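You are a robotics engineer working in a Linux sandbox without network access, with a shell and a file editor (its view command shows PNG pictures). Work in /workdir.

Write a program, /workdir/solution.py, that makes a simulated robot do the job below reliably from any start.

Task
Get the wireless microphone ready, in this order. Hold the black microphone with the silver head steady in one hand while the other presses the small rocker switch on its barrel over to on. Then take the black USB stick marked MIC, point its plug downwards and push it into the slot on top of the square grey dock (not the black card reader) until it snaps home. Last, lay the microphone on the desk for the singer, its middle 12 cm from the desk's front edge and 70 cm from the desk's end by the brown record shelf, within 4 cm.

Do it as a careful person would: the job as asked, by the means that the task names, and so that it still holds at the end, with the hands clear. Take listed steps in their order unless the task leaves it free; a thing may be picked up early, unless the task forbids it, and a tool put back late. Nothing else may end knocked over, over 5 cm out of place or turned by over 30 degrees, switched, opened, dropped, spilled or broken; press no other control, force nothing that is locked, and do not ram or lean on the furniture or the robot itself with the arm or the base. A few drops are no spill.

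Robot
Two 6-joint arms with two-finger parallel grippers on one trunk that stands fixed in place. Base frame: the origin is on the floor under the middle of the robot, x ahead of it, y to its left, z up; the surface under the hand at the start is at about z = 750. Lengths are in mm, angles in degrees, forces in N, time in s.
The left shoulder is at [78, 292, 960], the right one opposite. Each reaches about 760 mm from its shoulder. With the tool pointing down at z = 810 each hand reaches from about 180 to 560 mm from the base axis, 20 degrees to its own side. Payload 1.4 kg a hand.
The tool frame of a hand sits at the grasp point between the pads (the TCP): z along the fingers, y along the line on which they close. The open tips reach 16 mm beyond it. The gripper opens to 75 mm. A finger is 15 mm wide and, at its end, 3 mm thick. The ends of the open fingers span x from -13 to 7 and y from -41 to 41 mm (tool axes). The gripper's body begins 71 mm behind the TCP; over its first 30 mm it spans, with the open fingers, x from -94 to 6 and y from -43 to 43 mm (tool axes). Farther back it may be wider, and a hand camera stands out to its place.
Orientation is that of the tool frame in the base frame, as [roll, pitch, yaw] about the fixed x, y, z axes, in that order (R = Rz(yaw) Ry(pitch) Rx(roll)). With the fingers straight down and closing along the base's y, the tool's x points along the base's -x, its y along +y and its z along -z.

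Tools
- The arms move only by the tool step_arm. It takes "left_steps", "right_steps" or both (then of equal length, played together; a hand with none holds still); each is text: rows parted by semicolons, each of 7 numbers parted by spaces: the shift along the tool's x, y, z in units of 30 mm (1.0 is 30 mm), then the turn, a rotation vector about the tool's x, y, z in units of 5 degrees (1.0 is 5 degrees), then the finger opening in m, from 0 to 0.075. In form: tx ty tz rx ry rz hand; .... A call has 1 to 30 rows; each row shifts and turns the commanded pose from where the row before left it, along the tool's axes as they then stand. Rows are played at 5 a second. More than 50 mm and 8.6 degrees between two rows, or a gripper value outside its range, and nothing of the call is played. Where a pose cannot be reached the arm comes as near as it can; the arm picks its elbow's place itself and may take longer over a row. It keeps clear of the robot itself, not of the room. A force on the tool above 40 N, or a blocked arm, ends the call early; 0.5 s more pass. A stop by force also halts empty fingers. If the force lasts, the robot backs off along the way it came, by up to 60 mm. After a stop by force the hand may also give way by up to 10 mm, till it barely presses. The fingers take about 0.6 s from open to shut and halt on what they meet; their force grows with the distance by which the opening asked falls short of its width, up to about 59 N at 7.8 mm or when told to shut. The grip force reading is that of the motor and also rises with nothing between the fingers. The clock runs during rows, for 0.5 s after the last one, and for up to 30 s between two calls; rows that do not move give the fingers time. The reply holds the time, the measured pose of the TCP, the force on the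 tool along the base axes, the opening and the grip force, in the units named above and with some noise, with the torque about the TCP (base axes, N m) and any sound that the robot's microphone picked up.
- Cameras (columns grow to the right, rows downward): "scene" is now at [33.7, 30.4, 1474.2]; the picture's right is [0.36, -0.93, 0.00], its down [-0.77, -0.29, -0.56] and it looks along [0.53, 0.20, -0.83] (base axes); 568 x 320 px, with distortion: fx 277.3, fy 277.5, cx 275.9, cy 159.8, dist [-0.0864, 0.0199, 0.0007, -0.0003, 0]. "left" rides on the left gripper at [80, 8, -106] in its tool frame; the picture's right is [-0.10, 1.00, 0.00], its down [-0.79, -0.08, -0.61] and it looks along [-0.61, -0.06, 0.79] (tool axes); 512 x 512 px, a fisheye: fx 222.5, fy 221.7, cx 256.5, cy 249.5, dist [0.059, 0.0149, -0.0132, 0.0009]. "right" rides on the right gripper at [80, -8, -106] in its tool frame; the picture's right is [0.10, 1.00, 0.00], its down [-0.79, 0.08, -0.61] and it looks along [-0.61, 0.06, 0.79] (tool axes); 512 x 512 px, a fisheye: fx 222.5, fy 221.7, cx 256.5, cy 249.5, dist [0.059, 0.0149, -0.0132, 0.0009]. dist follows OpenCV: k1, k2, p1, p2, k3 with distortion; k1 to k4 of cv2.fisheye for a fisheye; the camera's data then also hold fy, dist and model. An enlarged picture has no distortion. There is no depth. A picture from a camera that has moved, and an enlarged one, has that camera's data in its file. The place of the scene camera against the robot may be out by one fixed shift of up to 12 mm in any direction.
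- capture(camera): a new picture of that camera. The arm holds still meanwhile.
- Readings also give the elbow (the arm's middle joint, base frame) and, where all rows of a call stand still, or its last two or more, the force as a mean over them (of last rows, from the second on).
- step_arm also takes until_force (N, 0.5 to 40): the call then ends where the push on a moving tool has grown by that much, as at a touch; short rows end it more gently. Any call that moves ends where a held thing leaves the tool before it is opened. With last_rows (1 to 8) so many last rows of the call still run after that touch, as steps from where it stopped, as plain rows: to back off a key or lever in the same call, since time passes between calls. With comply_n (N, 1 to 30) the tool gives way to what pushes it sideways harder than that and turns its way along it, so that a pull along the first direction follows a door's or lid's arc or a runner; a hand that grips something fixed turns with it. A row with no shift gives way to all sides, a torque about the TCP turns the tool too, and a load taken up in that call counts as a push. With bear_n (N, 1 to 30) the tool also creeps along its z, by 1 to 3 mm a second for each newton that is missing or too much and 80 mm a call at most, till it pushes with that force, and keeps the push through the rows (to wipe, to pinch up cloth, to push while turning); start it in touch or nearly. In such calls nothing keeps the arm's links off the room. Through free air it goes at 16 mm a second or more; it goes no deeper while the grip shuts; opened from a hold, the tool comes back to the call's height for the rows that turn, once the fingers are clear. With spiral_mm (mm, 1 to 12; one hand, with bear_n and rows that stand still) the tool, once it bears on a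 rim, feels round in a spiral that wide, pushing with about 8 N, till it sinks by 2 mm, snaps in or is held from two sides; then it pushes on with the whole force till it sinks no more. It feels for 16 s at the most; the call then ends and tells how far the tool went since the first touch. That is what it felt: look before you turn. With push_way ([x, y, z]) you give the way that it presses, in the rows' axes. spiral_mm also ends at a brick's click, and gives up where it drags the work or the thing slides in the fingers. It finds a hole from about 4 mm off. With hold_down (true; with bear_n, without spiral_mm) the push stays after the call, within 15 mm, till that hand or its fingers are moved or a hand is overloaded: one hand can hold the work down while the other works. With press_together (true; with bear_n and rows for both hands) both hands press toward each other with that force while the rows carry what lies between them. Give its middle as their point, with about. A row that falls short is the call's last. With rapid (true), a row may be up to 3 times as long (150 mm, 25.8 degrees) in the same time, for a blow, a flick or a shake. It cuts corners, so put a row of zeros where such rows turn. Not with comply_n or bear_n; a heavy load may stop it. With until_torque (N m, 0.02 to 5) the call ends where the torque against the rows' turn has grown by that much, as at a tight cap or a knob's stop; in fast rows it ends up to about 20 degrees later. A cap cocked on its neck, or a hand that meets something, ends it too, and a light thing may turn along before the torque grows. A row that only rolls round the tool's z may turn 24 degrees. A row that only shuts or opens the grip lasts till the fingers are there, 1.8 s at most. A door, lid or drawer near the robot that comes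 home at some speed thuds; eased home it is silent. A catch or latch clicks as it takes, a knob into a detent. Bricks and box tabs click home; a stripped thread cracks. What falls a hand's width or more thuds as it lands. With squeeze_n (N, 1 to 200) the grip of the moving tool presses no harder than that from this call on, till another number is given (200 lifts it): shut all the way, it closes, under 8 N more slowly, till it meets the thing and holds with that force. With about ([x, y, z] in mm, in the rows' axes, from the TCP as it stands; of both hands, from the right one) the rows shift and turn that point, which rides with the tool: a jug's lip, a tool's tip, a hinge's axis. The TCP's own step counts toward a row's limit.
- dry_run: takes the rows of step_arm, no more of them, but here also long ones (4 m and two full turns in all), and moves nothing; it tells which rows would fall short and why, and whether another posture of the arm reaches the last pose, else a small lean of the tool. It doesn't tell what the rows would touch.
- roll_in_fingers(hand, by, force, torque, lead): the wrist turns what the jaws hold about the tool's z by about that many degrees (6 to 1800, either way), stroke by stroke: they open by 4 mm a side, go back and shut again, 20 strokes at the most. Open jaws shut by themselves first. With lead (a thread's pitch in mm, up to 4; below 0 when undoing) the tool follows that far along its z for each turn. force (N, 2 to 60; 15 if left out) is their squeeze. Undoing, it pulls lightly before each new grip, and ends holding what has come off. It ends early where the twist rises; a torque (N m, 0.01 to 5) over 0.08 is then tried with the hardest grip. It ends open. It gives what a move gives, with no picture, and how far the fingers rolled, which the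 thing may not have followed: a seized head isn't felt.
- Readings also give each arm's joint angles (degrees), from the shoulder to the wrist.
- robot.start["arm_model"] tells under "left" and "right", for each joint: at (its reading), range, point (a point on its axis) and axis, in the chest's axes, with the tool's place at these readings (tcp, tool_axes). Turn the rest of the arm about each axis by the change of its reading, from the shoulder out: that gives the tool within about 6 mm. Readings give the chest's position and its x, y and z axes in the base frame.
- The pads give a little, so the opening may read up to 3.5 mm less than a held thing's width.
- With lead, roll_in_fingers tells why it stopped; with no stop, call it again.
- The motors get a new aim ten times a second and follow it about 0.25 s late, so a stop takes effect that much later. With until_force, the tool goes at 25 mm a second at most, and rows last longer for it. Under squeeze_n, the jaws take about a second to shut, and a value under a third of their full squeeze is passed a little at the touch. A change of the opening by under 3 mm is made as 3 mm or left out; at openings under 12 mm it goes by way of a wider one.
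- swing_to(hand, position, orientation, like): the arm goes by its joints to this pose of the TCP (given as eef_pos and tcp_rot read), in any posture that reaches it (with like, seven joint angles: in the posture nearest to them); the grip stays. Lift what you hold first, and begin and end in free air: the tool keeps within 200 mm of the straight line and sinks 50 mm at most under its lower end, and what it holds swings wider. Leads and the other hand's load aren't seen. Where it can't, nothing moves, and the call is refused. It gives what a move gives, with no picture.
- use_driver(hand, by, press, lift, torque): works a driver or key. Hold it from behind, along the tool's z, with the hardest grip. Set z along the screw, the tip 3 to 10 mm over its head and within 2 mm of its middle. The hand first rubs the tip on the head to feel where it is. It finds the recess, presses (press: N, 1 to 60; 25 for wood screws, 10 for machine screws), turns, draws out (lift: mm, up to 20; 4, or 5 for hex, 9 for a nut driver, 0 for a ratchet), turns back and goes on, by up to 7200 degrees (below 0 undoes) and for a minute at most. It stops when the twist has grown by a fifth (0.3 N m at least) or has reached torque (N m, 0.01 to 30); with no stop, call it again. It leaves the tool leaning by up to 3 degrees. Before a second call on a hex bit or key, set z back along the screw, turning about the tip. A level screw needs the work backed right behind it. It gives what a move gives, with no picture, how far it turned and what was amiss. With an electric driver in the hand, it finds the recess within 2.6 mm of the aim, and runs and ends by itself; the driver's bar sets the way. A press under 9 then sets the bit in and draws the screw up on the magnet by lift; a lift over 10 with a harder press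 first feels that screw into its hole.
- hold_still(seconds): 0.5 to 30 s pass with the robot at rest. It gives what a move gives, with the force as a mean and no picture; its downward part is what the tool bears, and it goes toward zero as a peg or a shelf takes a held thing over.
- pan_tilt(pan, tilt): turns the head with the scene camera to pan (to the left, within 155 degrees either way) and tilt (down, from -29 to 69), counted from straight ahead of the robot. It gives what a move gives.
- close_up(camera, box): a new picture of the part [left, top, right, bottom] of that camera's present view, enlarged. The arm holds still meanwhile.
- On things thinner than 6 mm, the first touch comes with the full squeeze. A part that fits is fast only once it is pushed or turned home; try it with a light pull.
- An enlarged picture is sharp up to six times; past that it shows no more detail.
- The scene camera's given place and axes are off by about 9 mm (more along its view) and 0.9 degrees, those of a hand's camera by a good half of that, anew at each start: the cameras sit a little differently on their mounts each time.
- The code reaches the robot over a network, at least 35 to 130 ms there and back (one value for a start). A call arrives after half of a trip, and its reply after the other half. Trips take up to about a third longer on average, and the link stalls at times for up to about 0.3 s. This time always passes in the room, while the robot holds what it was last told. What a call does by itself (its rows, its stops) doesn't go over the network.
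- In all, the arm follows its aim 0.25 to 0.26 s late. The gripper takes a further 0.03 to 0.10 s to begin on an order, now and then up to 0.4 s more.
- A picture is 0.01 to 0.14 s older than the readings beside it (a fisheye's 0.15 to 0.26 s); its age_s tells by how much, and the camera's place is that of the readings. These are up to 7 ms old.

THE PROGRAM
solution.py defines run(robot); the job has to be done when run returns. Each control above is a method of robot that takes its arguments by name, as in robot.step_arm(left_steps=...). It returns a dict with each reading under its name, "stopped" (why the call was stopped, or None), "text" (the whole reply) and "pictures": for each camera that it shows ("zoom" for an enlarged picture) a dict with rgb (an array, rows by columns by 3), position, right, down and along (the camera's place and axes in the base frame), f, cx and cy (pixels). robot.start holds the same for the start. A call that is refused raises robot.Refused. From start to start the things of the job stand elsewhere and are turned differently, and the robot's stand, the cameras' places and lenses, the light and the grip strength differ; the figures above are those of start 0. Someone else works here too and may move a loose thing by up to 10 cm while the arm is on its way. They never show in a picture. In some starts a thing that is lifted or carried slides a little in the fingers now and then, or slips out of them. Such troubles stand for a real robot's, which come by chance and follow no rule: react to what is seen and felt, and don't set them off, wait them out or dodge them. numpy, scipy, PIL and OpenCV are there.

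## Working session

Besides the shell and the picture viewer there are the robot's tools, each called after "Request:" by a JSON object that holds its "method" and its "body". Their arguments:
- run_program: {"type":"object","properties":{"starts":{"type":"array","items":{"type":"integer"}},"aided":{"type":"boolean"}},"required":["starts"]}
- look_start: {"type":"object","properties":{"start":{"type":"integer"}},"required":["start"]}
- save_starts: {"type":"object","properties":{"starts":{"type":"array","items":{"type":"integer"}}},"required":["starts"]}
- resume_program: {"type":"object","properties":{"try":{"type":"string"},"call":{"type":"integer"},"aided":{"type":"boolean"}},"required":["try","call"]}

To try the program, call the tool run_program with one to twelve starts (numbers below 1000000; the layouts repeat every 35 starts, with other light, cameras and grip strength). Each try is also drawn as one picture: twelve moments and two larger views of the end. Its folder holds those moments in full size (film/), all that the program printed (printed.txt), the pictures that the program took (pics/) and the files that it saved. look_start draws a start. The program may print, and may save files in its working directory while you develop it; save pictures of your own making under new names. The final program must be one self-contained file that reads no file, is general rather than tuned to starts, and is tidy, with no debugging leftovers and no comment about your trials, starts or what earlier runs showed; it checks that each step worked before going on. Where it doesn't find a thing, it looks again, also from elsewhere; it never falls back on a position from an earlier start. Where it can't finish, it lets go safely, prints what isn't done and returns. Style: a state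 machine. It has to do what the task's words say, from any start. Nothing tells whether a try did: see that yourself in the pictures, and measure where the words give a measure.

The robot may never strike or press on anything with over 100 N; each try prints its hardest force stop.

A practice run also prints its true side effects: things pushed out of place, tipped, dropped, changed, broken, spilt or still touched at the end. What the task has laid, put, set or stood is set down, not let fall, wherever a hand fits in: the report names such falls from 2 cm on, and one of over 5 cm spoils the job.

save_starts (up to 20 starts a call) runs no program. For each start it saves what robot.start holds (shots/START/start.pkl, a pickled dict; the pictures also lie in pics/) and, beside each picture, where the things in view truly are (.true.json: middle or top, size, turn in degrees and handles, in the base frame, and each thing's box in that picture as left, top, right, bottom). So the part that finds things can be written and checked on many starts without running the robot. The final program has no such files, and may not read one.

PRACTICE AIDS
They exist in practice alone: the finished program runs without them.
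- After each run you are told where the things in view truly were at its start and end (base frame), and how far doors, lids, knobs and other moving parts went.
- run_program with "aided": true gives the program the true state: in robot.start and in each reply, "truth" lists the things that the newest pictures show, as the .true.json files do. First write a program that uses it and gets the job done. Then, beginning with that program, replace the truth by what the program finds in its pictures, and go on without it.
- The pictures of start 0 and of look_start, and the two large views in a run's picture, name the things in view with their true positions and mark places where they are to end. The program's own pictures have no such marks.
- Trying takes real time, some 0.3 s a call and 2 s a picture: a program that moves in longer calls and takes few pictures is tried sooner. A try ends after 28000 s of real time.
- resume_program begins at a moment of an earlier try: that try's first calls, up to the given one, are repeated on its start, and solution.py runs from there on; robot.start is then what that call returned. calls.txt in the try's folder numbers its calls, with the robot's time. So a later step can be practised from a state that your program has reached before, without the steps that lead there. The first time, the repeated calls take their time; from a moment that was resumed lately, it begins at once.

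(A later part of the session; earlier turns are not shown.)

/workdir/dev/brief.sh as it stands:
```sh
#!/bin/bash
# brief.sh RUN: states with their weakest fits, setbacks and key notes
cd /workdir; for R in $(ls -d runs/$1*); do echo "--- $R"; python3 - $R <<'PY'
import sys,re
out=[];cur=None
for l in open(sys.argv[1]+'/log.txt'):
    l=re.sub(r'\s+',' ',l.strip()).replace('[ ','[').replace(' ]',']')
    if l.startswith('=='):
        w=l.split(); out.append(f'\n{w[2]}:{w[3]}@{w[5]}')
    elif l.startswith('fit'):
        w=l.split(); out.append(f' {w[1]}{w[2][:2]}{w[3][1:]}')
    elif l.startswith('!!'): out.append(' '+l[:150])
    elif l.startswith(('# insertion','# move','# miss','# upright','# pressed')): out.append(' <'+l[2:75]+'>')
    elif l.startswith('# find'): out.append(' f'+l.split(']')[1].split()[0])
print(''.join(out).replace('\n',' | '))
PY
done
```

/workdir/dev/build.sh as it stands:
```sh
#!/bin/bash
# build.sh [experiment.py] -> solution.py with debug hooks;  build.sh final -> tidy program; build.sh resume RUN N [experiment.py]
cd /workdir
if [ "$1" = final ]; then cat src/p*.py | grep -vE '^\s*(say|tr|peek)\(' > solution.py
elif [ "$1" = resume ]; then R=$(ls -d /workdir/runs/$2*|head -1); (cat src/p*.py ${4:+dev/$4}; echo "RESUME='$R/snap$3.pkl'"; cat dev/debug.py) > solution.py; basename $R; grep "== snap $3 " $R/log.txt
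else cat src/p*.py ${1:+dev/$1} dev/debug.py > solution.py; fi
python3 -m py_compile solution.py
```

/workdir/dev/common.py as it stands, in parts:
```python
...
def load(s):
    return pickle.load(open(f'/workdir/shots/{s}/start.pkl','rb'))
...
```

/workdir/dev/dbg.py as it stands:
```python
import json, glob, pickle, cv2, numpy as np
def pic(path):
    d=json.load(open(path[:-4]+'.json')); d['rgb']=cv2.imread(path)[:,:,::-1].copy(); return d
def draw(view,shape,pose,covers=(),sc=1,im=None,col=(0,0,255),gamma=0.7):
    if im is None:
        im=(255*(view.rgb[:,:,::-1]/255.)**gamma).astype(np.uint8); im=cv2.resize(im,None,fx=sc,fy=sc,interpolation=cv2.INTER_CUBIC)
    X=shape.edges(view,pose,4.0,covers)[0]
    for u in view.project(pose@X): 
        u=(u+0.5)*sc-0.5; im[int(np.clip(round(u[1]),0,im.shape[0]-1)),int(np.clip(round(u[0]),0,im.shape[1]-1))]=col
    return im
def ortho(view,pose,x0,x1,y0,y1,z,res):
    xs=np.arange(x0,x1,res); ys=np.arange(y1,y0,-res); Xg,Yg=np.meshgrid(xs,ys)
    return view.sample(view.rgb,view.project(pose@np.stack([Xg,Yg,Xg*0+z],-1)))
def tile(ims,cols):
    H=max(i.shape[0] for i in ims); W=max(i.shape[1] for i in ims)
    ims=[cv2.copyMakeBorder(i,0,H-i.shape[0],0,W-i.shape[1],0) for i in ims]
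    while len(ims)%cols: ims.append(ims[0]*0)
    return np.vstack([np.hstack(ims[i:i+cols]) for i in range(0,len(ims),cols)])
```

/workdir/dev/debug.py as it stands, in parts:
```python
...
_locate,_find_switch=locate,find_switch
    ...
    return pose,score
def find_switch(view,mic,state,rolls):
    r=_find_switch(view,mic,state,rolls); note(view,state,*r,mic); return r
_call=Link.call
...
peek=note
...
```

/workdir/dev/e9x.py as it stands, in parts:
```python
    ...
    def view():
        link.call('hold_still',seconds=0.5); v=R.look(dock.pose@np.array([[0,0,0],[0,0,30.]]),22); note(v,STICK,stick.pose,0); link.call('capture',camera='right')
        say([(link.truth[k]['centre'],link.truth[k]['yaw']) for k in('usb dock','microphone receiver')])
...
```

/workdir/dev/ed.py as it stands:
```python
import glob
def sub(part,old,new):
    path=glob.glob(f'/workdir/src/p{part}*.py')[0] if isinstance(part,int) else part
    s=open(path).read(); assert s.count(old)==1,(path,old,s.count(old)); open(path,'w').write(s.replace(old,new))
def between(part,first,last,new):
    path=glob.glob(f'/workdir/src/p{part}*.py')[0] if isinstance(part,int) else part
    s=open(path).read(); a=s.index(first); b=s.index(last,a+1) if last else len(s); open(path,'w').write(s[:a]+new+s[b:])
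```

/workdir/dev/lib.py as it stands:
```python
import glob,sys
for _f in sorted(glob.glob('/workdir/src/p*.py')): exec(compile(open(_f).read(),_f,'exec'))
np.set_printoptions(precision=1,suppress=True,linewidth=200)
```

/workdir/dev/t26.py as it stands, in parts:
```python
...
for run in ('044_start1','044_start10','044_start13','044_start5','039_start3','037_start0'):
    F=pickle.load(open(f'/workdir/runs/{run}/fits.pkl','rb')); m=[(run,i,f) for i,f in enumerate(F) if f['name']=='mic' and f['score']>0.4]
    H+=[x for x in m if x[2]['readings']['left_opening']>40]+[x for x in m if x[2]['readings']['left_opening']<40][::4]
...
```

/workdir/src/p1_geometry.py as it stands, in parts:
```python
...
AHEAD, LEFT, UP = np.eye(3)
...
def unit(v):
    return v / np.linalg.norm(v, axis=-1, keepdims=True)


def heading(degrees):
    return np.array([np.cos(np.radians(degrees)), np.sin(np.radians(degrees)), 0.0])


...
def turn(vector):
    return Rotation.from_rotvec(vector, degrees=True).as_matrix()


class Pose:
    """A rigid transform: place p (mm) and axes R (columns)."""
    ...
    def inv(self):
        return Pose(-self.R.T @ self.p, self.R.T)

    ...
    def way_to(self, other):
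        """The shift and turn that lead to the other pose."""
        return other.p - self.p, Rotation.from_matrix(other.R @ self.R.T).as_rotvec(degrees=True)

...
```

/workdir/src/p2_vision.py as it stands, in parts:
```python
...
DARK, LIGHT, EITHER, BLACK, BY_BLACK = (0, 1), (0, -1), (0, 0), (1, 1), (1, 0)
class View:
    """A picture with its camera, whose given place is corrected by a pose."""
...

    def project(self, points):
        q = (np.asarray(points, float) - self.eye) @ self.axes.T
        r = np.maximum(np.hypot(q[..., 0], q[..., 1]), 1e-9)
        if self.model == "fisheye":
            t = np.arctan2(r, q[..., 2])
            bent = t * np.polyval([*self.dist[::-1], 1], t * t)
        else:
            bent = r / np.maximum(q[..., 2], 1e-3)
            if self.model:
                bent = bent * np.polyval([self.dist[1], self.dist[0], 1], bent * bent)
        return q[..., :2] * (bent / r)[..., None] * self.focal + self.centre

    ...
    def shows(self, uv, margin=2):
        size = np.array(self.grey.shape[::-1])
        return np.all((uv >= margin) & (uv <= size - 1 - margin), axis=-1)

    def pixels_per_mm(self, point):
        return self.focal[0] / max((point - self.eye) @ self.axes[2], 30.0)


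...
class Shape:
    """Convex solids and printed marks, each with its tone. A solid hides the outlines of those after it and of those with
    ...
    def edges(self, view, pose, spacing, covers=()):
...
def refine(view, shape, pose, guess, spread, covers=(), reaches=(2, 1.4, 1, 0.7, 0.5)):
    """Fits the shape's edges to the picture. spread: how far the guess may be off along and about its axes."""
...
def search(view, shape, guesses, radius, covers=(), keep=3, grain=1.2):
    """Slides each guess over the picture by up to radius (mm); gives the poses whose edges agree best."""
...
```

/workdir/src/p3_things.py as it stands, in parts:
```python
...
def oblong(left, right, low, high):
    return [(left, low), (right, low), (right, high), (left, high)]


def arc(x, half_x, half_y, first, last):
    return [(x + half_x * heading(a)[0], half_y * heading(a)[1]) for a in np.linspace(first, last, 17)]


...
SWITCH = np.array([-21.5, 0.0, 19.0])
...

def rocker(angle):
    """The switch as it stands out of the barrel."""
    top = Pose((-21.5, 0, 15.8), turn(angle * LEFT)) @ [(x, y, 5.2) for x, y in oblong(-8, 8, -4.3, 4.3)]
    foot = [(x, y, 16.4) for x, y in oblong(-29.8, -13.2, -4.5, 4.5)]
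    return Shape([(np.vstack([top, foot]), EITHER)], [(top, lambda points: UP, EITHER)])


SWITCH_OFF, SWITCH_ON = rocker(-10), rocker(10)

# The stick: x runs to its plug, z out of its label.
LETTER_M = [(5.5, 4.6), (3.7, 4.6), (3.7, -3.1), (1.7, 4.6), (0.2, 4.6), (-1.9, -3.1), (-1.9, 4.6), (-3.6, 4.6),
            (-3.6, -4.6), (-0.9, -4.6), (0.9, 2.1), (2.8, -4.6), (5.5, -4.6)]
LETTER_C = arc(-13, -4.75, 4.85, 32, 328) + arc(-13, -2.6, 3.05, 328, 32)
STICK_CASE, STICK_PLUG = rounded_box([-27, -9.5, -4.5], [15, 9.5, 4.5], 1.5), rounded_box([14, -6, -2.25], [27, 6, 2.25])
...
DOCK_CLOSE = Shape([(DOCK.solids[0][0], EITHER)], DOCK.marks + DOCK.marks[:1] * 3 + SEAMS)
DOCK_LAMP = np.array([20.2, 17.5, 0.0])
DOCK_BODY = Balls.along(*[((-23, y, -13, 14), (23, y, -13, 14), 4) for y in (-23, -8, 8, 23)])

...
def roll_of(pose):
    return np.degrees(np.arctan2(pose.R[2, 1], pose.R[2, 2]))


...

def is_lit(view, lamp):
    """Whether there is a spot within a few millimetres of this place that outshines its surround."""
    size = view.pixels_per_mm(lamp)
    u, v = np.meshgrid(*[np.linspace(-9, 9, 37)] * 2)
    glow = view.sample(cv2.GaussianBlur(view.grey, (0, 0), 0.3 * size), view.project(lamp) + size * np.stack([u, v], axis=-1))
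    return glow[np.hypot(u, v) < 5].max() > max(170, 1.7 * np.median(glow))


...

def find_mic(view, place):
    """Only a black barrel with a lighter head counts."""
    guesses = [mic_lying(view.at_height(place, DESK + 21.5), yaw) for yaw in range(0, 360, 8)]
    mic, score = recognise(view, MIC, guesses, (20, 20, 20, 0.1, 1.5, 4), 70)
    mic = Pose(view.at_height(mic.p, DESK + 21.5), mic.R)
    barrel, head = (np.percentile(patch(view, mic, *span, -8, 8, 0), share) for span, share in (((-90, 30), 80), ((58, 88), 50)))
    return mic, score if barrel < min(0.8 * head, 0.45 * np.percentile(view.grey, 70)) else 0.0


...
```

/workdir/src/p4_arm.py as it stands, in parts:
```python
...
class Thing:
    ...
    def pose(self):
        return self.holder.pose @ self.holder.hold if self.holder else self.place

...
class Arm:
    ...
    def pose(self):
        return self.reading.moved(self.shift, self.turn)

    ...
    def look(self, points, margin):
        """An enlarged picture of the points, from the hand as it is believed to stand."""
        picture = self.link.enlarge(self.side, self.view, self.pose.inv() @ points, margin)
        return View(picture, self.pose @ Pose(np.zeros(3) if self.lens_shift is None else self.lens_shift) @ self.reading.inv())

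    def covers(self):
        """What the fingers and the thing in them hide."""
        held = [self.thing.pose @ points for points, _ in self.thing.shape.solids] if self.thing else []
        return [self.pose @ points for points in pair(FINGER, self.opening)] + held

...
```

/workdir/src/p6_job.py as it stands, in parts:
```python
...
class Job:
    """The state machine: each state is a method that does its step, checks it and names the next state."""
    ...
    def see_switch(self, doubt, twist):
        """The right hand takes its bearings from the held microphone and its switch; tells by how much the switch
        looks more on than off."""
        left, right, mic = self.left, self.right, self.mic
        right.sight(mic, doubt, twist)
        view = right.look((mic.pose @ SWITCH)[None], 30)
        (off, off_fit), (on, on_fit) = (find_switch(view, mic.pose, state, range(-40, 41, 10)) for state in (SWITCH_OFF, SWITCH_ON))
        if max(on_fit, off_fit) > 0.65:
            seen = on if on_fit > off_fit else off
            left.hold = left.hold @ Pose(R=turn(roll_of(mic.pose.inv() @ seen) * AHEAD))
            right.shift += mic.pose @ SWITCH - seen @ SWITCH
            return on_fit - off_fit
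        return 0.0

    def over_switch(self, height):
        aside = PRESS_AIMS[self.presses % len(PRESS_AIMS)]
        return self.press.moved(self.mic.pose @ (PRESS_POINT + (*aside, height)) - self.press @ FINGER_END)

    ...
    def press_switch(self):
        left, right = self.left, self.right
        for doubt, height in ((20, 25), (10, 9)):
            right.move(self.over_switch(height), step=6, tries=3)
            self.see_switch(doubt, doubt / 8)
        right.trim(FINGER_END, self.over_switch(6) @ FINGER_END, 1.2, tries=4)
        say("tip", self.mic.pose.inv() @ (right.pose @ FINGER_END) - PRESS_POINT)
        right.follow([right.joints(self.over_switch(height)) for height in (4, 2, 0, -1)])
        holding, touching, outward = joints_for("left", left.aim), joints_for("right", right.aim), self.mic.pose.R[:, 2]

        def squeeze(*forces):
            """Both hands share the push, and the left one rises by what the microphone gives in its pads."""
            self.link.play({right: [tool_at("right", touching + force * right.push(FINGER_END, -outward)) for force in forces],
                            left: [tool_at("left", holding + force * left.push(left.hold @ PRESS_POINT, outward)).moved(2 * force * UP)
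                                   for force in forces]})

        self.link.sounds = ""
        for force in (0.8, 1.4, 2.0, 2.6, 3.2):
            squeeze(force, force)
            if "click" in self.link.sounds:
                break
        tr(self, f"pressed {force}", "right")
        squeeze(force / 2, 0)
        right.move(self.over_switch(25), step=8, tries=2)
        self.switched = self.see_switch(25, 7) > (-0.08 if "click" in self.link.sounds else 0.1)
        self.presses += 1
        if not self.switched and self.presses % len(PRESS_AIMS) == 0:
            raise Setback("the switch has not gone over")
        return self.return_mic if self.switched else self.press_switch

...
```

```bash
cd /workdir; dev/brief.sh 046; grep -h "^# pressed\|^# tip" runs/046_start5/log.txt runs/046_start10/log.txt runs/046_start1/log.txt | cut -c1-220; awk '/== snap 3 /,/== snap 4 /' runs/046_start1/log.txt | tail -8 | cut -c1-230
```

```text
--- runs/046_start1
 | 0:clear_hands@0 | 1:survey@7 f0.87 f0.96 f0.89 | 2:gauge_cameras@13 0ot.99 1ot.97 | 3:take_mic@25 2mi.98 3mi.70 !! take_mic: a move fell short: stopped in row 8 (left hand): the held thing left the tool; the commanded pose is now the measured one | 4:recover@40 | 5:survey@47 f0.85 f0.96 f0.89 | 6:gauge_cameras@53 | 7:take_mic@53 4mi.96 5mi.75 | 8:offer_mic@66 6mi.78 7mi.74 8of.84 9on.80 | 9:press_switch@74 10mi.75 11of.56 12on.59 13mi.72 14of.68 15on.57 <pressed 3.2 true [408.0, -84.0, 784.0] tilt 96 roll -10 yaw -81 sw [409.0> 16mi.87 17of.63 18on.58 | 10:press_switch@99 19mi.90 20of.66 21on.66 22mi.82 23of.70 24on.57 <pressed 0.8 true [410.0, -85.0, 785.0] tilt 97 roll -10 yaw -81 sw [410.0> 25mi.87 26of.65 27on.69 | 11:return_mic@117 | 12:survey@134 f0.86 f0.96 f0.89 | 13:take_stick@140
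--- runs/046_start10
 | 0:clear_hands@0 | 1:survey@2 f0.86 f0.95 f0.47 f0.57 f0.91 | 2:gauge_cameras@10 0ot.98 1ot.00 | 3:take_mic@18 2mi.98 3mi.71 | 4:offer_mic@31 4mi.90 5mi.88 6of.67 7on.61 | 5:press_switch@39 8mi.88 9of.60 10on.46 11mi.87 12of.47 13on.41 <pressed 0.8 true [419.0, 7.0, 807.0] tilt 80 roll 1 yaw -69 sw [410.0, 30> 14mi.87 15of.45 16on.63 | 6:return_mic@59 | 7:survey@71 f0.86 f0.94 f0.58 f0.49 f0.91 | 8:take_stick@79
--- runs/046_start5
 | 0:clear_hands@0 | 1:survey@2 f0.84 f0.93 f0.59 f0.94 | 2:gauge_cameras@9 0ot.89 1ot.00 | 3:take_mic@17 2mi.96 3mi.77 | 4:offer_mic@30 4mi.90 5mi.92 6of.74 7on.64 | 5:press_switch@38 8mi.88 9of.73 10on.82 11mi.85 12of.63 13on.59 <pressed 3.2 true [422.0, -29.0, 815.0] tilt 78 roll 2 yaw -74 sw [415.0, > 14mi.87 15of.56 16on.56 | 6:press_switch@62 17mi.87 18of.58 19on.59 20mi.83 21of.63 22on.60 <pressed 3.2 true [424.0, -30.0, 809.0] tilt 85 roll 3 yaw -73 sw [416.0, > 23mi.88 24of.56 25on.53 | 7:press_switch@83 26mi.90 27of.82 28on.82 29mi.85 30of.57 31on.62 <pressed 3.2 true [423.0, -31.0, 810.0] tilt 85 roll 3 yaw -74 sw [416.0, > 32mi.90 33of.84 34on.83 | 8:press_switch@105 35mi.91 36of.68 37on.55 38mi.84 39of.69 40on.65 <pressed 3.2 true [424.0, -32.0, 809.0] tilt 86 roll 3 yaw -73 sw [417.0, > 41mi.90 42of.77 43on.79 !! press_switch: the switch has not gone over | 9:recover@127 | 10:survey@140 f0.84 f0.82 f0.57 f0.51 f0.94 | 11:gauge_cameras@148 | 12:take_mic@148 44mi.98 45mi.74 | 13:offer_mic@162 46mi.87 47mi.90 48of.81 49on.71 | 14:press_switch@170 50mi.88 51of.65 52on.64 53mi.82 54of.55 55on.48 <pressed 3.2 true [427.0, -3.0, 801.0] tilt 95 roll 4 yaw -76 sw [420.0, 1> 56mi.73 57of.66 58on.69 | 15:press_switch@190 59mi.77 60of.70 61on.61 62mi.82 63of.63 64on.57 <pressed 3.2 true [427.0, -2.0, 794.0] tilt 103 roll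 3 yaw -74 sw [421.0, > 65mi.73 66of.73 67on.61 | 16:press_switch@214 68mi.79 69of.66 70on.62 71mi.38 72mi.78 73of.59 74on.59 <pressed 3.2 true [425.0, -6.0, 796.0] tilt 103 roll 3 yaw -75 sw [419.0, > 75mi.85 76of.59 77on.56 | 17:press_switch@237 78mi.84 79of.61 80on.53 81mi.82 82of.63 83on.56 <pressed 3.2 true [425.0, -6.0, 796.0] tilt 104 roll 3 yaw -75 sw [419.0, > 84mi.84 85of.60 86on.54 !! press_switch: the switch has not gone over | 18:recover@259 | 19:give_up@272
# tip [0.3 0.3 8. ]
# pressed 3.2 true [422.0, -29.0, 815.0] tilt 78 roll 2 yaw -74 sw [415.0, -5.0, 828.0] -10.0 | believed [435.  -28.3 814.5] pitch 12 roll -43 yaw -75 sw [441.1  -1.8 823.5]
# tip [ 1.6 -5.1  6.6]
# pressed 3.2 true [424.0, -30.0, 809.0] tilt 85 roll 3 yaw -73 sw [416.0, -7.0, 824.0] -10.0 | believed [435.6 -28.2 813.7] pitch 12 roll -43 yaw -75 sw [441.7  -1.7 822.9]
# tip [-2.3 -0.2  6.8]
# pressed 3.2 true [423.0, -31.0, 810.0] tilt 85 roll 3 yaw -74 sw [416.0, -9.0, 826.0] -10.0 | believed [435.3 -29.6 815. ] pitch 12 roll -47 yaw -75 sw [442.4  -3.  823.1]
# tip [0.7 3.8 5.9]
# pressed 3.2 true [424.0, -32.0, 809.0] tilt 86 roll 3 yaw -73 sw [417.0, -9.0, 825.0] -10.0 | believed [436.  -29.8 815.8] pitch 12 roll -45 yaw -75 sw [442.8  -3.2 824.1]
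# tip [0.6 0.1 8.3]
# pressed 3.2 true [427.0, -3.0, 801.0] tilt 95 roll 4 yaw -76 sw [420.0, 16.0, 820.0] -9.6 | believed [431.7  -7.1 814.9] pitch 12 roll 7 yaw -79 sw [424.8  17.  828.8]
# tip [ 2.  -5.7  4.4]
# pressed 3.2 true [427.0, -2.0, 794.0] tilt 103 roll 3 yaw -74 sw [421.0, 14.0, 816.0] -10.0 | believed [431.6  -6.4 814.3] pitch 12 roll 4 yaw -79 sw [425.5  17.9 828.4]
# tip [-1.9  0.7  6.9]
# pressed 3.2 true [425.0, -6.0, 796.0] tilt 103 roll 3 yaw -75 sw [419.0, 11.0, 818.0] -10.0 | believed [431.6  -8.6 816.5] pitch 13 roll -40 yaw -79 sw [439.1  17.4 826.1]
# tip [1.3 5.1 5.7]
# pressed 3.2 true [425.0, -6.0, 796.0] tilt 104 roll 3 yaw -75 sw [419.0, 10.0, 818.0] -10.0 | believed [432.   -8.6 817. ] pitch 13 roll -40 yaw -79 sw [439.4  17.4 826.6]
# tip [3.3 0.  8.4]
# pressed 0.8 true [419.0, 7.0, 807.0] tilt 80 roll 1 yaw -69 sw [410.0, 30.0, 820.0] 10.0 | believed [415.6  -2.5 805.4] pitch 11 roll -4 yaw -70 sw [408.4  21.1 820. ]
# tip [ 2.4 -0.1  3.9]
# pressed 3.2 true [408.0, -84.0, 784.0] tilt 96 roll -10 yaw -81 sw [409.0, -64.0, 804.0] -8.7 | believed [393.5 -91.9 812.4] pitch 11 roll -17 yaw -80 sw [394.5 -66.8 826.2]
# tip [ 1.8 -6.2  6.1]
# pressed 0.8 true [410.0, -85.0, 785.0] tilt 97 roll -10 yaw -81 sw [410.0, -65.0, 805.0] 10.0 | believed [393.4 -93.2 811.9] pitch 11 roll -39 yaw -80 sw [400.8 -67.6 822.4]
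36 73.0 l n2  [575.3, 162.7, 785.1] [179.4, 50.4, 111.6] F[-3.0, -0.1, 0.3] o60.0/0.0 
37 74.0 l n2  [574.7, 161.5, 784.9] [179.6, 50.4, 111.6] F[8.3, 0.1, -2.0] o60.0/0.0 
38 75.0 l n2  [574.6, 163.7, 784.3] [179.7, 50.3, 111.9] F[5.5, -0.4, -0.8] o60.0/0.2 
# touched [-14.3   6.6 -14.4] [ 1.8  0.7 -0.2] [1.7 1.4 1.3]
39 76.8 l n5  [573.0, 163.0, 783.1] [180.0, 50.3, 112.1] F[2.7, 0.2, -0.2] o31.5/53.8 
40 79.0 l n8  [579.7, 158.5, 824.0] [176.0, 60.0, 108.1] F[-1.7, 0.7, -1.4] o0.0/41.8 ['stopped in row 8 (left hand): the held thing left the tool; the commanded pose is now the measured one']
!! take_mic: a move fell short: stopped in row 8 (left hand): the held thing left the tool; the commanded pose is now the measured one
== snap 4 recover call 40 t 79.0
```

```bash
cd /workdir/dev; python3 - <<'E'
import cv2,pickle,numpy as np
from dbg import tile
ims=[]
for run,fs in (('046_start5',(6,9,12,15)),('046_start10',(6,9,12,16)),('046_start1',(8,11,14,27))):
    for f in fs: ims.append(cv2.resize(cv2.imread(f'/workdir/runs/{run}/fit{f:02d}.png'),None,fx=.7,fy=.7,interpolation=cv2.INTER_AREA))
cv2.imwrite('v.png',tile(ims,4))
E
```

```text
(no output)
```

View /workdir/dev/v.png

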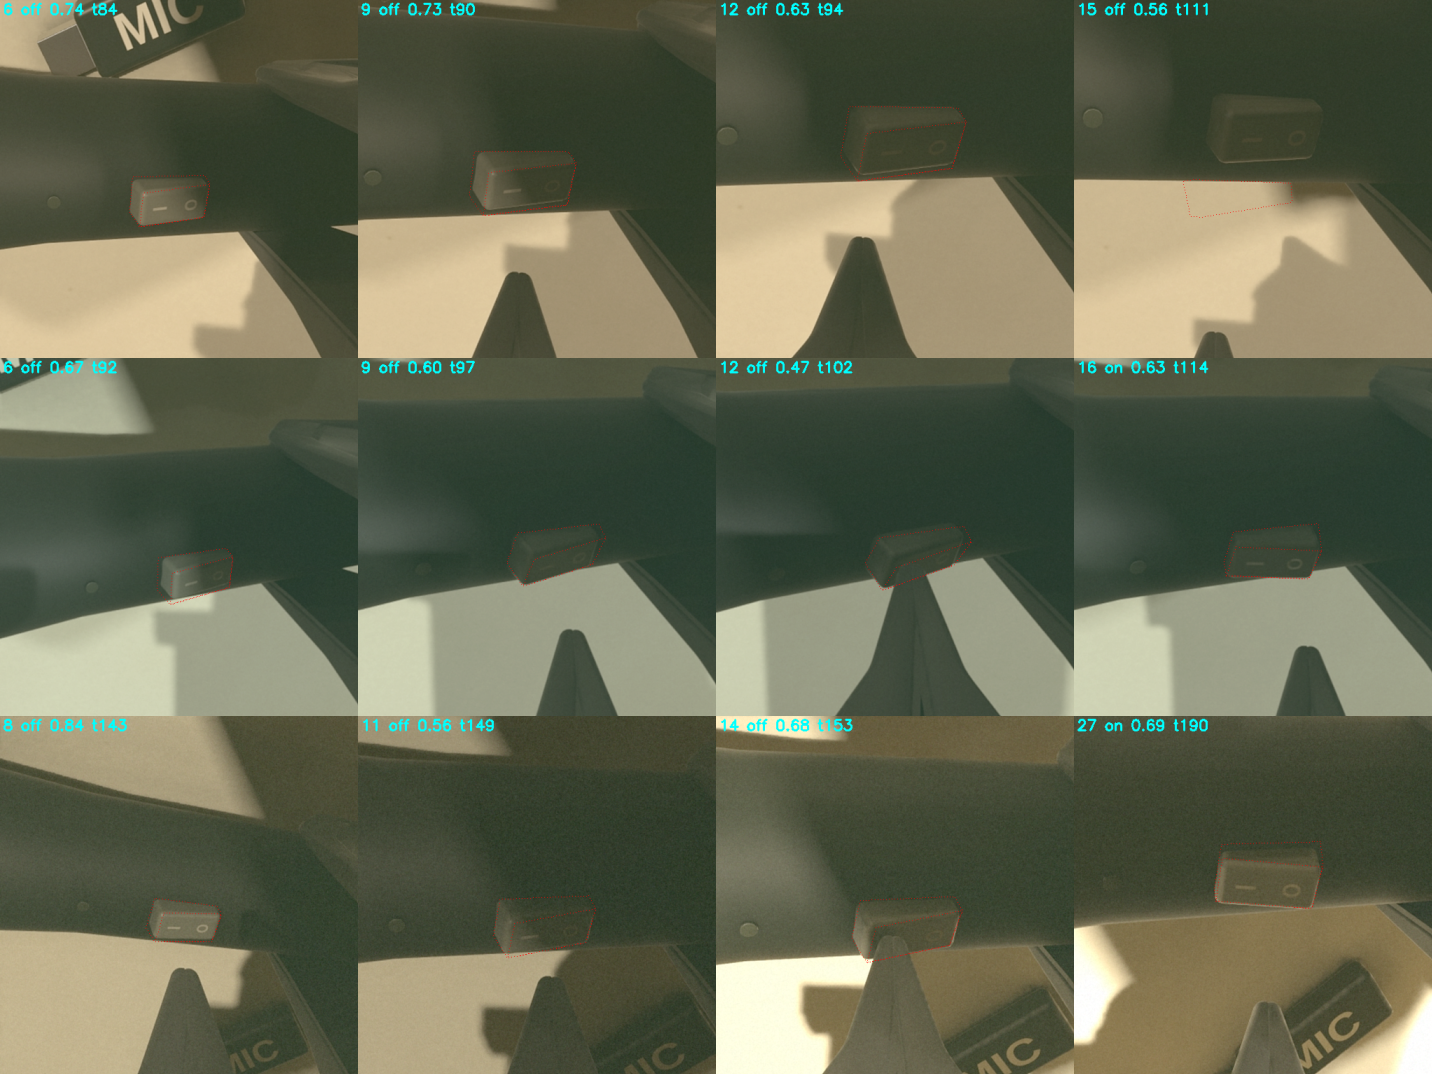

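```bash
cd /workdir/dev; cat > t29.py <<'E'
from lib import *
from dbg import tile
import pickle
P=lambda t:Pose(*t)
ims=[]
for run,a in (('046_start5',6),('046_start5',9),('046_start5',12),('046_start1',8),('046_start1',27),('046_start10',16)):
    f=pickle.load(open(f'/workdir/runs/{run}/fits.pkl','rb'))[a]; v=View(f['pic']); p=P(f['pose']); sh=SWITCH_ON if f['name']=='on' else SWITCH_OFF
    c=v.project(p@SWITCH); s=v.pixels_per_mm(p@SWITCH); k=18/s
    M=np.array([[k,0,240-k*c[0]],[0,k,190-k*c[1]]])
    g=np.log(cv2.GaussianBlur(v.grey,(0,0),0.1*s)+4); m=np.percentile(g,25)
    im=cv2.cvtColor(np.clip(60+(cv2.warpAffine(g,M,(480,380),flags=cv2.INTER_CUBIC)-m)*170,0,255).astype(np.uint8),cv2.COLOR_GRAY2BGR)
    for u in v.project(p@sh.edges(v,p,2.0)[0]):
        w=M@[*u,1]; cv2.circle(im,(int(w[0]),int(w[1])),1,(0,0,255))
    print(run,a,round(s,1),np.exp(m)-4,p.R.T@unit(v.eye-p@SWITCH))
    ims.append(im)
cv2.imwrite('v.png',tile(ims,3))
E
python3 t29.py; cat calib.py | head -40
```

```text
046_start5 6 6.3 33.397488 [ 0.2 -0.6  0.8]
046_start5 9 8.3 27.793774 [ 0.3 -0.5  0.8]
046_start5 12 9.7 27.575775 [ 0.3 -0.6  0.8]
046_start1 8 5.7 37.70293 [ 0.3 -0.5  0.8]
046_start1 27 8.8 32.7413 [ 0.3 -0.6  0.7]
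046_start10 16 7.7 27.476116 [ 0.4 -0.8  0.5]
from lib import *
def outline(view,shape,pose):
    return [hull(view,pose@p)[1] for p,_ in shape.solids]+[view.project(pose@l) for l,_,_ in shape.marks]
def sdist(e,poly):
    a=poly; b=np.roll(poly,-1,0); d=b-a; L=(d*d).sum(1)+1e-12
    t=np.clip(((e[:,None]-a)*d).sum(2)/L,0,1); q=e[:,None]-(a+t[...,None]*d); dist=np.hypot(q[...,0],q[...,1]); k=dist.argmin(1); r=np.arange(len(e))
    return dist[r,k]*np.sign(q[r,k,0]*d[k,1]-q[r,k,1]*d[k,0])*np.sign(np.sum(a[:,0]*b[:,1]-b[:,0]*a[:,1]))
def calibrate(make,par,sig,views,poses,spreads,reach=(5,4,3,2.5),covers=None):
    par0=np.array(par,float); par=par0.copy(); g0=list(poses); poses=list(poses)
    for it in range(len(reach)):
        sh=make(par); data=[]
        for i,v in enumerate(views):
            cv=covers[i] if covers else ()
            poses[i],sc=refine(v,sh,poses[i],g0[i],spreads[i],cv,reaches=(reach[it]/v.pixels_per_mm(poses[i].p),)*2)
            X,n,tone,part=sh.edges(v,poses[i],3.0,cv); uv=v.project(poses[i]@X); gap,st=nearest_edges(v,uv,n,tone,reach[it]); ok=(st>0.12)&v.shows(uv)
            data.append(((uv+gap[:,None]*n)[ok],part[ok]))
        def res_view(i,sh,d):
            pose=poses[i].moved(d[:3],d[3:]); o=outline(views[i],sh,pose); e,part=data[i]; r=np.zeros(len(e))
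            for k in np.unique(part): r[part==k]=sdist(e[part==k],o[k])
            return np.concatenate([r,np.concatenate([g0[i].R.T@w for w in g0[i].way_to(pose)])/spreads[i]])
        m=len(par); N=len(views)
        for gn in range(3):
            sh=make(par); shs=[make(par+0.02*np.eye(m)[j]) for j in range(m)]
            H=np.zeros((m+6*N,m+6*N)); b=np.zeros(m+6*N); rr=[]
            for i in range(N):
                r=res_view(i,sh,np.zeros(6)); J=np.column_stack([(res_view(i,s,np.zeros(6))-r)/0.02 for s in shs]+[(res_view(i,sh,0.02*d)-r)/0.02 for d in np.eye(6)])
                w=1/(1+(r/(reach[it]/3))**2)**2; w[np.abs(J).max(1)>200]=0; w[-6:]=1; idx=np.r_[0:m,m+6*i:m+6*i+6]
                H[np.ix_(idx,idx)]+=J.T@(J*w[:,None]); b[idx]-=J.T@(r*w); rr.append(np.median(np.abs(r)))
            H[:m,:m]+=np.diag(1/np.array(sig)**2); b[:m]-=(par-par0)/np.array(sig)**2
            d=np.linalg.solve(H,b); par=par+d[:m]
            poses=[p.moved(d[m+6*i:m+6*i+3],d[m+6*i+3:m+6*i+6]) for i,p in enumerate(poses)]
        print(it,np.round(par,2).tolist(),np.round(np.mean(rr),3))
    return par,poses
```

View /workdir/dev/v.png

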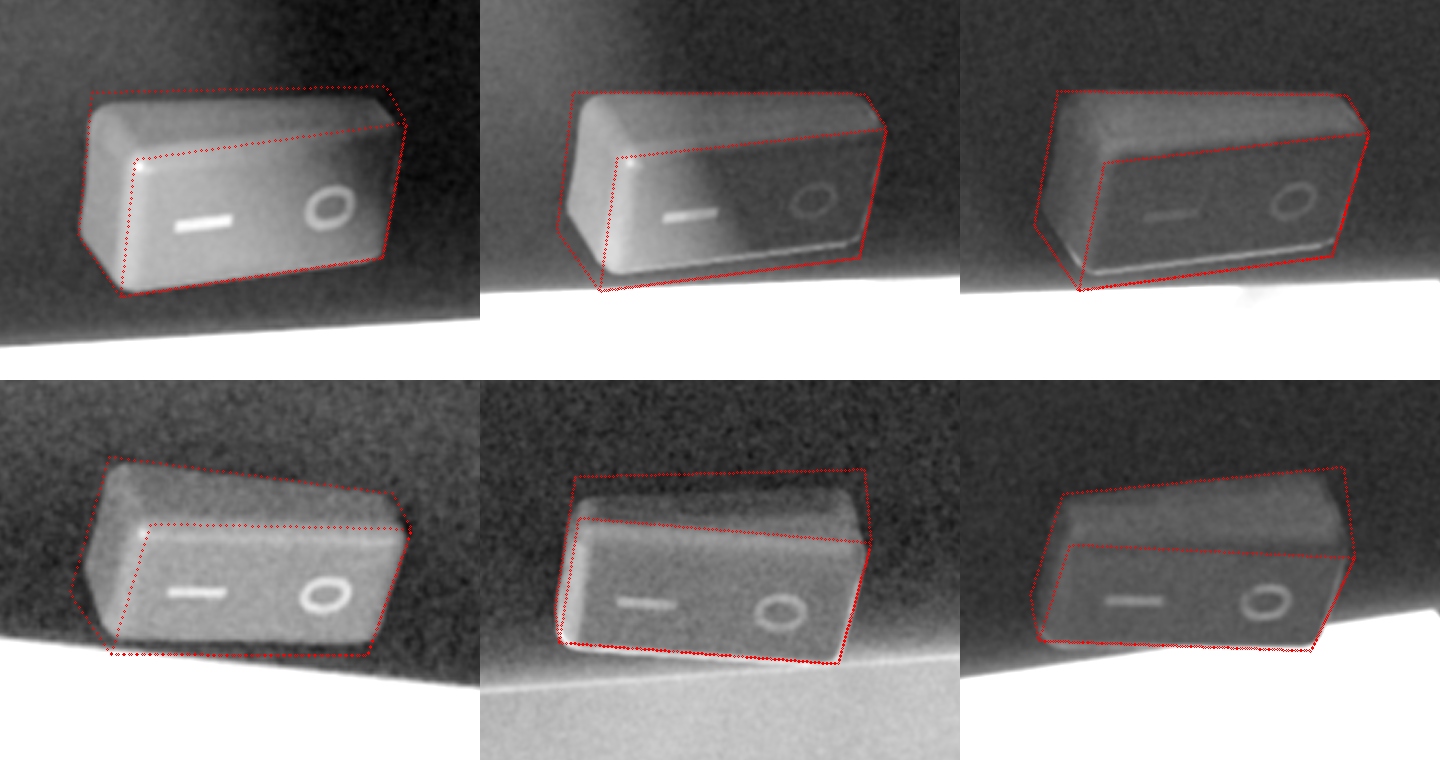

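```bash
cd /workdir/dev; cat > t30.py <<'E'
from lib import *
from dbg import tile
import pickle
P=lambda t:Pose(*t)
def boost(v,p):
    v.layers=(6*np.log(cv2.GaussianBlur(v.grey,(0,0),0.1*v.pixels_per_mm(p@SWITCH))+4),)*2; return v
def ring(x,r): return [(x+r*heading(a)[0],r*heading(a)[1]) for a in range(0,360,20)]
def make(angle,q):
    L,W,top,foot,FL,i0,i1,iw,ox,ro,ri=q
    T=Pose((-21.5,0,15.8),turn(angle*LEFT)); face=lambda c:T@[(x,y,top) for x,y in c]
    body=np.vstack([face(oblong(-L,L,-W,W)),[(x-21.5,y,foot) for x,y in oblong(-FL,FL,-W-0.3,W+0.3)]])
    up=lambda p:UP
    return Shape([(body,EITHER)],[(face(oblong(i0,i1,-iw,iw)),up,LIGHT),(face(ring(ox,ro)),up,LIGHT),(face(ring(ox,ri)),up,DARK)]*2)
D=[]
for run,fs in (('046_start5',(6,9,12,26+1,48,51)),('046_start1',(8,11,27)),('046_start10',(6,9,16))):
    F=pickle.load(open(f'/workdir/runs/{run}/fits.pkl','rb'))
    for a in fs:
        f=F[a]; p=P(f['pose']); D.append([boost(View(f['pic']),p),p,10 if f['name']=='on' else -10,P(f['guess'])])
q=np.array([7.5,3.8,5.2,16.4,7.8,2.4,5.6,0.28,-4,1.5,1.0])
def total(q,upd=False):
    t=[]
    for d in D:
        v,p,ang,g=d; sh=make(ang,q)
        if upd:
            c=[refine(v,sh,s,gg,(4,1,1,4,.3,.3),reaches=(.7,.5,.3)) for r in range(-25,26,5) for gg in [g@Pose(R=turn(r*AHEAD))] for s in search(v,sh,[gg],4,grain=0.2)]
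            d[1],s=max(c,key=lambda f:f[1])
        else: _,s=refine(v,sh,p,p,(4,1,1,4,.3,.3),reaches=(.4,.3,.3))
        t.append(s)
    return np.array(t)
np.set_printoptions(precision=2)
print(total(q,True)); best=total(q).mean()
for step in (0.3,0.15,0.15,0.08):
    for k in range(len(q)):
        if k in(2,7): continue
        for sg in (1,-1):
            while True:
                r=q.copy(); r[k]+=sg*step; s=total(r).mean()
                if s>best+0.001: q,best=r,s
                else: break
    print(q,best,total(q,True)); best=total(q).mean()
ims=[]
for v,p,ang,g in D:
    sh=make(ang,q); c=v.project(p@SWITCH); s=v.pixels_per_mm(p@SWITCH); k=14/s
    M=np.array([[k,0,170-k*c[0]],[0,k,140-k*c[1]]]); G=v.layers[0]/6; m=np.percentile(G,25)
    im=cv2.cvtColor(np.clip(60+(cv2.warpAffine(G,M,(340,280),flags=cv2.INTER_CUBIC)-m)*170,0,255).astype(np.uint8),cv2.COLOR_GRAY2BGR)
    for u in v.project(p@sh.edges(v,p,3.0)[0]):
        w=M@[*u,1]; im[int(w[1]),int(w[0])]=(0,0,255)
    ims.append(im); print(g.R.T@g.way_to(p)[0],g.R.T@g.way_to(p)[1])
cv2.imwrite('v.png',tile(ims,4))
E
time python3 t30.py
```

```text
[0.88 0.77 0.55 0.8  0.95 0.7  0.88 0.62 0.91 0.79 0.7  0.86]
[ 7.8   3.8   5.2  16.1   7.8   2.4   5.3   0.28 -4.    1.5   0.7 ] 0.8406957077936462 [0.97 0.89 0.56 0.8  1.   0.8  0.98 0.69 0.93 0.86 0.77 0.88]
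[ 7.8   3.8   5.2  16.1   7.8   2.4   5.3   0.28 -4.    1.5   0.7 ] 0.8446436218185823 [0.97 0.89 0.56 0.8  1.   0.8  0.98 0.69 0.93 0.86 0.77 0.88]
[ 7.8   3.8   5.2  16.1   7.8   2.4   5.3   0.28 -4.    1.5   0.7 ] 0.8446436218185823 [0.97 0.89 0.56 0.8  1.   0.8  0.98 0.69 0.93 0.86 0.77 0.88]
[ 7.8   3.8   5.2  16.1   7.8   2.4   5.3   0.28 -4.    1.5   0.7 ] 0.8446436218185823 [0.97 0.89 0.56 0.8  1.   0.8  0.98 0.69 0.93 0.86 0.77 0.88]
[-1.06 -0.1   0.  ] [-10.72  -0.    -0.  ]
[-0.45 -0.53 -0.18] [ 2.65 -0.02  0.05]
[-2.64 -0.33 -2.85] [22.22 -0.1   0.02]
[3.36 0.31 1.24] [-11.42   0.03  -0.01]
[-0.24  0.26  0.01] [-9.35 -0.02  0.02]
[-0.73 -0.57 -0.35] [-0.81  0.    0.01]
[-0.13  0.85  0.47] [-10.18   0.02  -0.03]
[0.29 1.01 0.79] [-4.85  0.03 -0.05]
[ 0.09 -0.78 -2.01] [15.99 -0.09  0.05]
[ 1.1  -0.76 -0.58] [-18.13  -0.04   0.05]
[ 0.94 -0.25 -0.49] [-4.3  -0.03  0.02]
[ 0.9  -0.42 -0.44] [-3.59 -0.02  0.02]
real	0m25.101s
user	0m25.744s
sys	0m0.699s
```

View /workdir/dev/v.png

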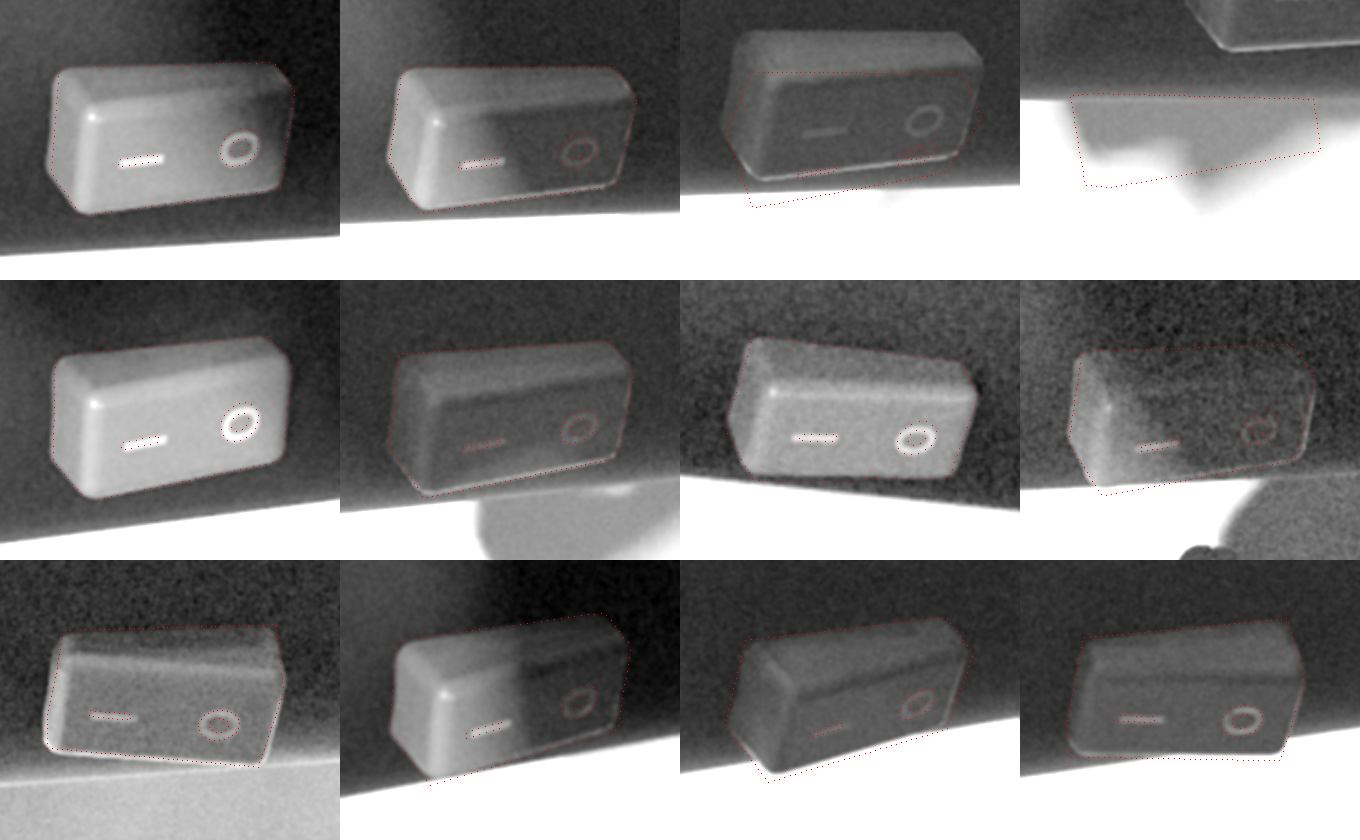

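```bash
cd /workdir/dev; cat > /tmp/ed1.py <<'E'
from ed import *
between(3,"def rocker(angle):","SWITCH_OFF, SWITCH_ON",'''def rocker(angle):
    """The switch as it stands out of the barrel, with its I and O."""

    def on_top(corners):
        return Pose((-21.5, 0, 15.8), turn(angle * LEFT)) @ [(x, y, 5.2) for x, y in corners]

    foot = [(x, y, 16.2) for x, y in oblong(-29.3, -13.7, -4.1, 4.1)]
    marks = (oblong(2.4, 5.4, -0.28, 0.28), LIGHT), (arc(-4, 1.5, 1.5, 0, 339), LIGHT), (arc(-4, 0.8, 0.8, 0, 339), DARK)
    return Shape([(np.vstack([on_top(oblong(-7.7, 7.7, -3.8, 3.8)), foot]), LIGHT)],
                 [(on_top(line), lambda points: UP, tone) for line, tone in marks] * 2)


''')
between(3,"def is_lit(view, lamp):","def find_mic(",'''def find_switch(view, mic, state):
    """The microphone, slid and rolled to where its switch is seen; and how well that fits."""
    guesses = [mic @ Pose(R=turn(roll * AHEAD)) for roll in range(-180, 180, 8)]
    guesses = [guess for guess in guesses if guess.R[:, 2] @ unit(view.eye - guess @ SWITCH) > 0.25]
    fits = [refine(view, state, start, guess, (4, 1, 1, 4, 0.3, 0.3), reaches=(0.7, 0.5, 0.3))
            for guess in guesses for start in search(view, state, [guess], 4, grain=0.2)]
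    return max(fits, key=lambda fit: fit[1])


''')
sub(3,"DOCK_LAMP = np.array([20.2, 17.5, 0.0])\n","")
sub(2,'''    def project(self, points):''','''    def boost(self, point):
        """Makes the faint steps on a dark thing at that place count."""
        self.layers = [8 * np.log(cv2.GaussianBlur(self.grey, (0, 0), 0.1 * self.pixels_per_mm(point)) + 4)]

    def project(self, points):''')
sub(6,'''        (off, off_fit), (on, on_fit) = (find_switch(view, mic.pose, state, range(-40, 41, 10)) for state in (SWITCH_OFF, SWITCH_ON))''',
'''        view.boost(mic.pose @ SWITCH)
        (off, off_fit), (on, on_fit) = (find_switch(view, mic.pose, state) for state in (SWITCH_OFF, SWITCH_ON))''')
sub('debug.py',"""def find_switch(view,mic,state,rolls):
    r=_find_switch(view,mic,state,rolls);""","""def find_switch(view,mic,state):
    r=_find_switch(view,mic,state);""")
E
PYTHONPATH=. python3 /tmp/ed1.py; cat > t31.py <<'E'
from lib import *
import pickle,re,time
P=lambda t:Pose(*t)
for run in sys.argv[1:]:
    F=pickle.load(open(f'/workdir/runs/{run}/fits.pkl','rb')); on=False; out=[]
    for l in open(f'/workdir/runs/{run}/log.txt'):
        if l.startswith('# pressed'): on=' 10.0 |' in l
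        m=re.match(r'\s+fit (\d+) off',l)
        if m:
            f=F[int(m[1])]; v=View(f['pic']); g=P(f['guess']); v.boost(g@SWITCH); t=time.time()
            (a,sa),(b,sb)=(find_switch(v,g,s) for s in (SWITCH_OFF,SWITCH_ON)); p=b if on else a
            out.append(f"{m[1]}{'N' if on else 'f'} {sa:.2f}/{sb:.2f} r{roll_of(p):.0f}")
    print(run,round(time.time()-t,1),' | '.join(out))
E
python3 t31.py 046_start5 046_start1 046_start10 044_start13
```

```text
046_start5 0.5 6f 0.95/0.49 r1 | 9f 0.92/0.67 r-1 | 12f 0.87/0.25 r1 | 15f 0.91/0.31 r-1 | 18f 0.93/0.32 r1 | 21f 0.85/0.35 r1 | 24f 0.91/0.41 r1 | 27f 0.94/0.36 r1 | 30f 0.93/0.27 r-0 | 33f 0.94/0.31 r-1 | 36f 0.94/0.29 r1 | 39f 0.93/0.26 r0 | 42f 0.95/0.30 r2 | 48f 0.97/0.46 r0 | 51f 0.86/0.57 r2 | 54f 0.61/0.61 r112 | 57f 0.91/0.45 r4 | 60f 0.88/0.36 r4 | 63f 0.68/0.54 r5 | 66f 0.89/0.41 r1 | 69f 0.96/0.36 r3 | 73f 0.97/0.28 r-1 | 76f 0.97/0.31 r2 | 79f 0.98/0.35 r3 | 82f 0.95/0.29 r3 | 85f 0.96/0.34 r3
046_start1 0.7 8f 0.90/0.47 r-13 | 11f 0.45/0.41 r-49 | 14f 0.24/0.30 r90 | 17f 0.65/0.28 r-17 | 20f 0.86/0.42 r-19 | 23f 0.78/0.70 r-15 | 26N 0.52/0.86 r-18
046_start10 0.5 6f 0.68/0.33 r-11 | 9f 0.55/0.19 r0 | 12f 0.58/0.59 r104 | 15N 0.27/0.61 r1
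044_start13 0.9 7f 0.47/0.37 r-10 | 10f 0.91/0.96 r113 | 13f 0.65/0.35 r-12 | 21f 0.88/0.73 r6 | 24f 0.62/0.30 r6 | 27f 0.67/0.36 r4 | 30N 0.42/0.72 r0
```

```bash
cd /workdir/dev; cat > /tmp/ed1.py <<'E'
from ed import *
between(3,"def find_switch(view, mic, state):","def find_mic(",'''def find_switch(view, mic, state, covers):
    """The microphone, slid and rolled to where its switch is seen; and how well that fits."""
    guesses = [mic @ Pose(R=turn(roll * AHEAD)) for roll in range(-180, 180, 8)]
    guesses = [guess for guess in guesses if guess.R[:, 2] @ unit(view.eye - guess @ SWITCH) > 0.25
               and view.shows(view.project(guess @ SWITCH), 50)]
    fits = [refine(view, state, start, guess, (4, 1, 1, 4, 0.3, 0.3), covers, reaches=(0.7, 0.5, 0.3))
            for guess in guesses for start in search(view, state, [guess], 4, covers, grain=0.2)]
    return max(fits, key=lambda fit: fit[1], default=(mic, 0.0))


''')
between(6,"        view = right.look((mic.pose @ SWITCH)[None], 30)","    def over_switch",'''        view = right.look((mic.pose @ (SWITCH - 8 * UP))[None], 30)
        view.boost(mic.pose @ SWITCH)
        (off, off_fit), (on, on_fit) = (find_switch(view, mic.pose, state, right.covers()) for state in (SWITCH_OFF, SWITCH_ON))
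        if max(on_fit, off_fit) < 0.55:
            return 0.0
        seen = on if on_fit > off_fit else off
        left.hold = left.hold @ Pose(R=turn(roll_of(mic.pose.inv() @ seen) * AHEAD))
        right.shift += mic.pose @ SWITCH - seen @ SWITCH
        return on_fit - off_fit

''')
sub('debug.py',"""def find_switch(view,mic,state):
    r=_find_switch(view,mic,state);""","""def find_switch(view,mic,state,covers):
    r=_find_switch(view,mic,state,covers);""")
sub(6,'''            squeeze(force, force)
''','''            squeeze(force, force)
            peek(right.look((self.mic.pose @ SWITCH)[None], 25), SWITCH_OFF, self.mic.pose, force)
''')
E
PYTHONPATH=. python3 /tmp/ed1.py; cat > e17.py <<'E'
MOST_SETBACKS=0
def return_mic(self): return None
def recover(self): return None
Job.return_mic=return_mic; Job.recover=recover
E
./build.sh resume 046_start5 4 e17.py
```

```text
046_start5
== snap 4 offer_mic call 30 t 68.4
```

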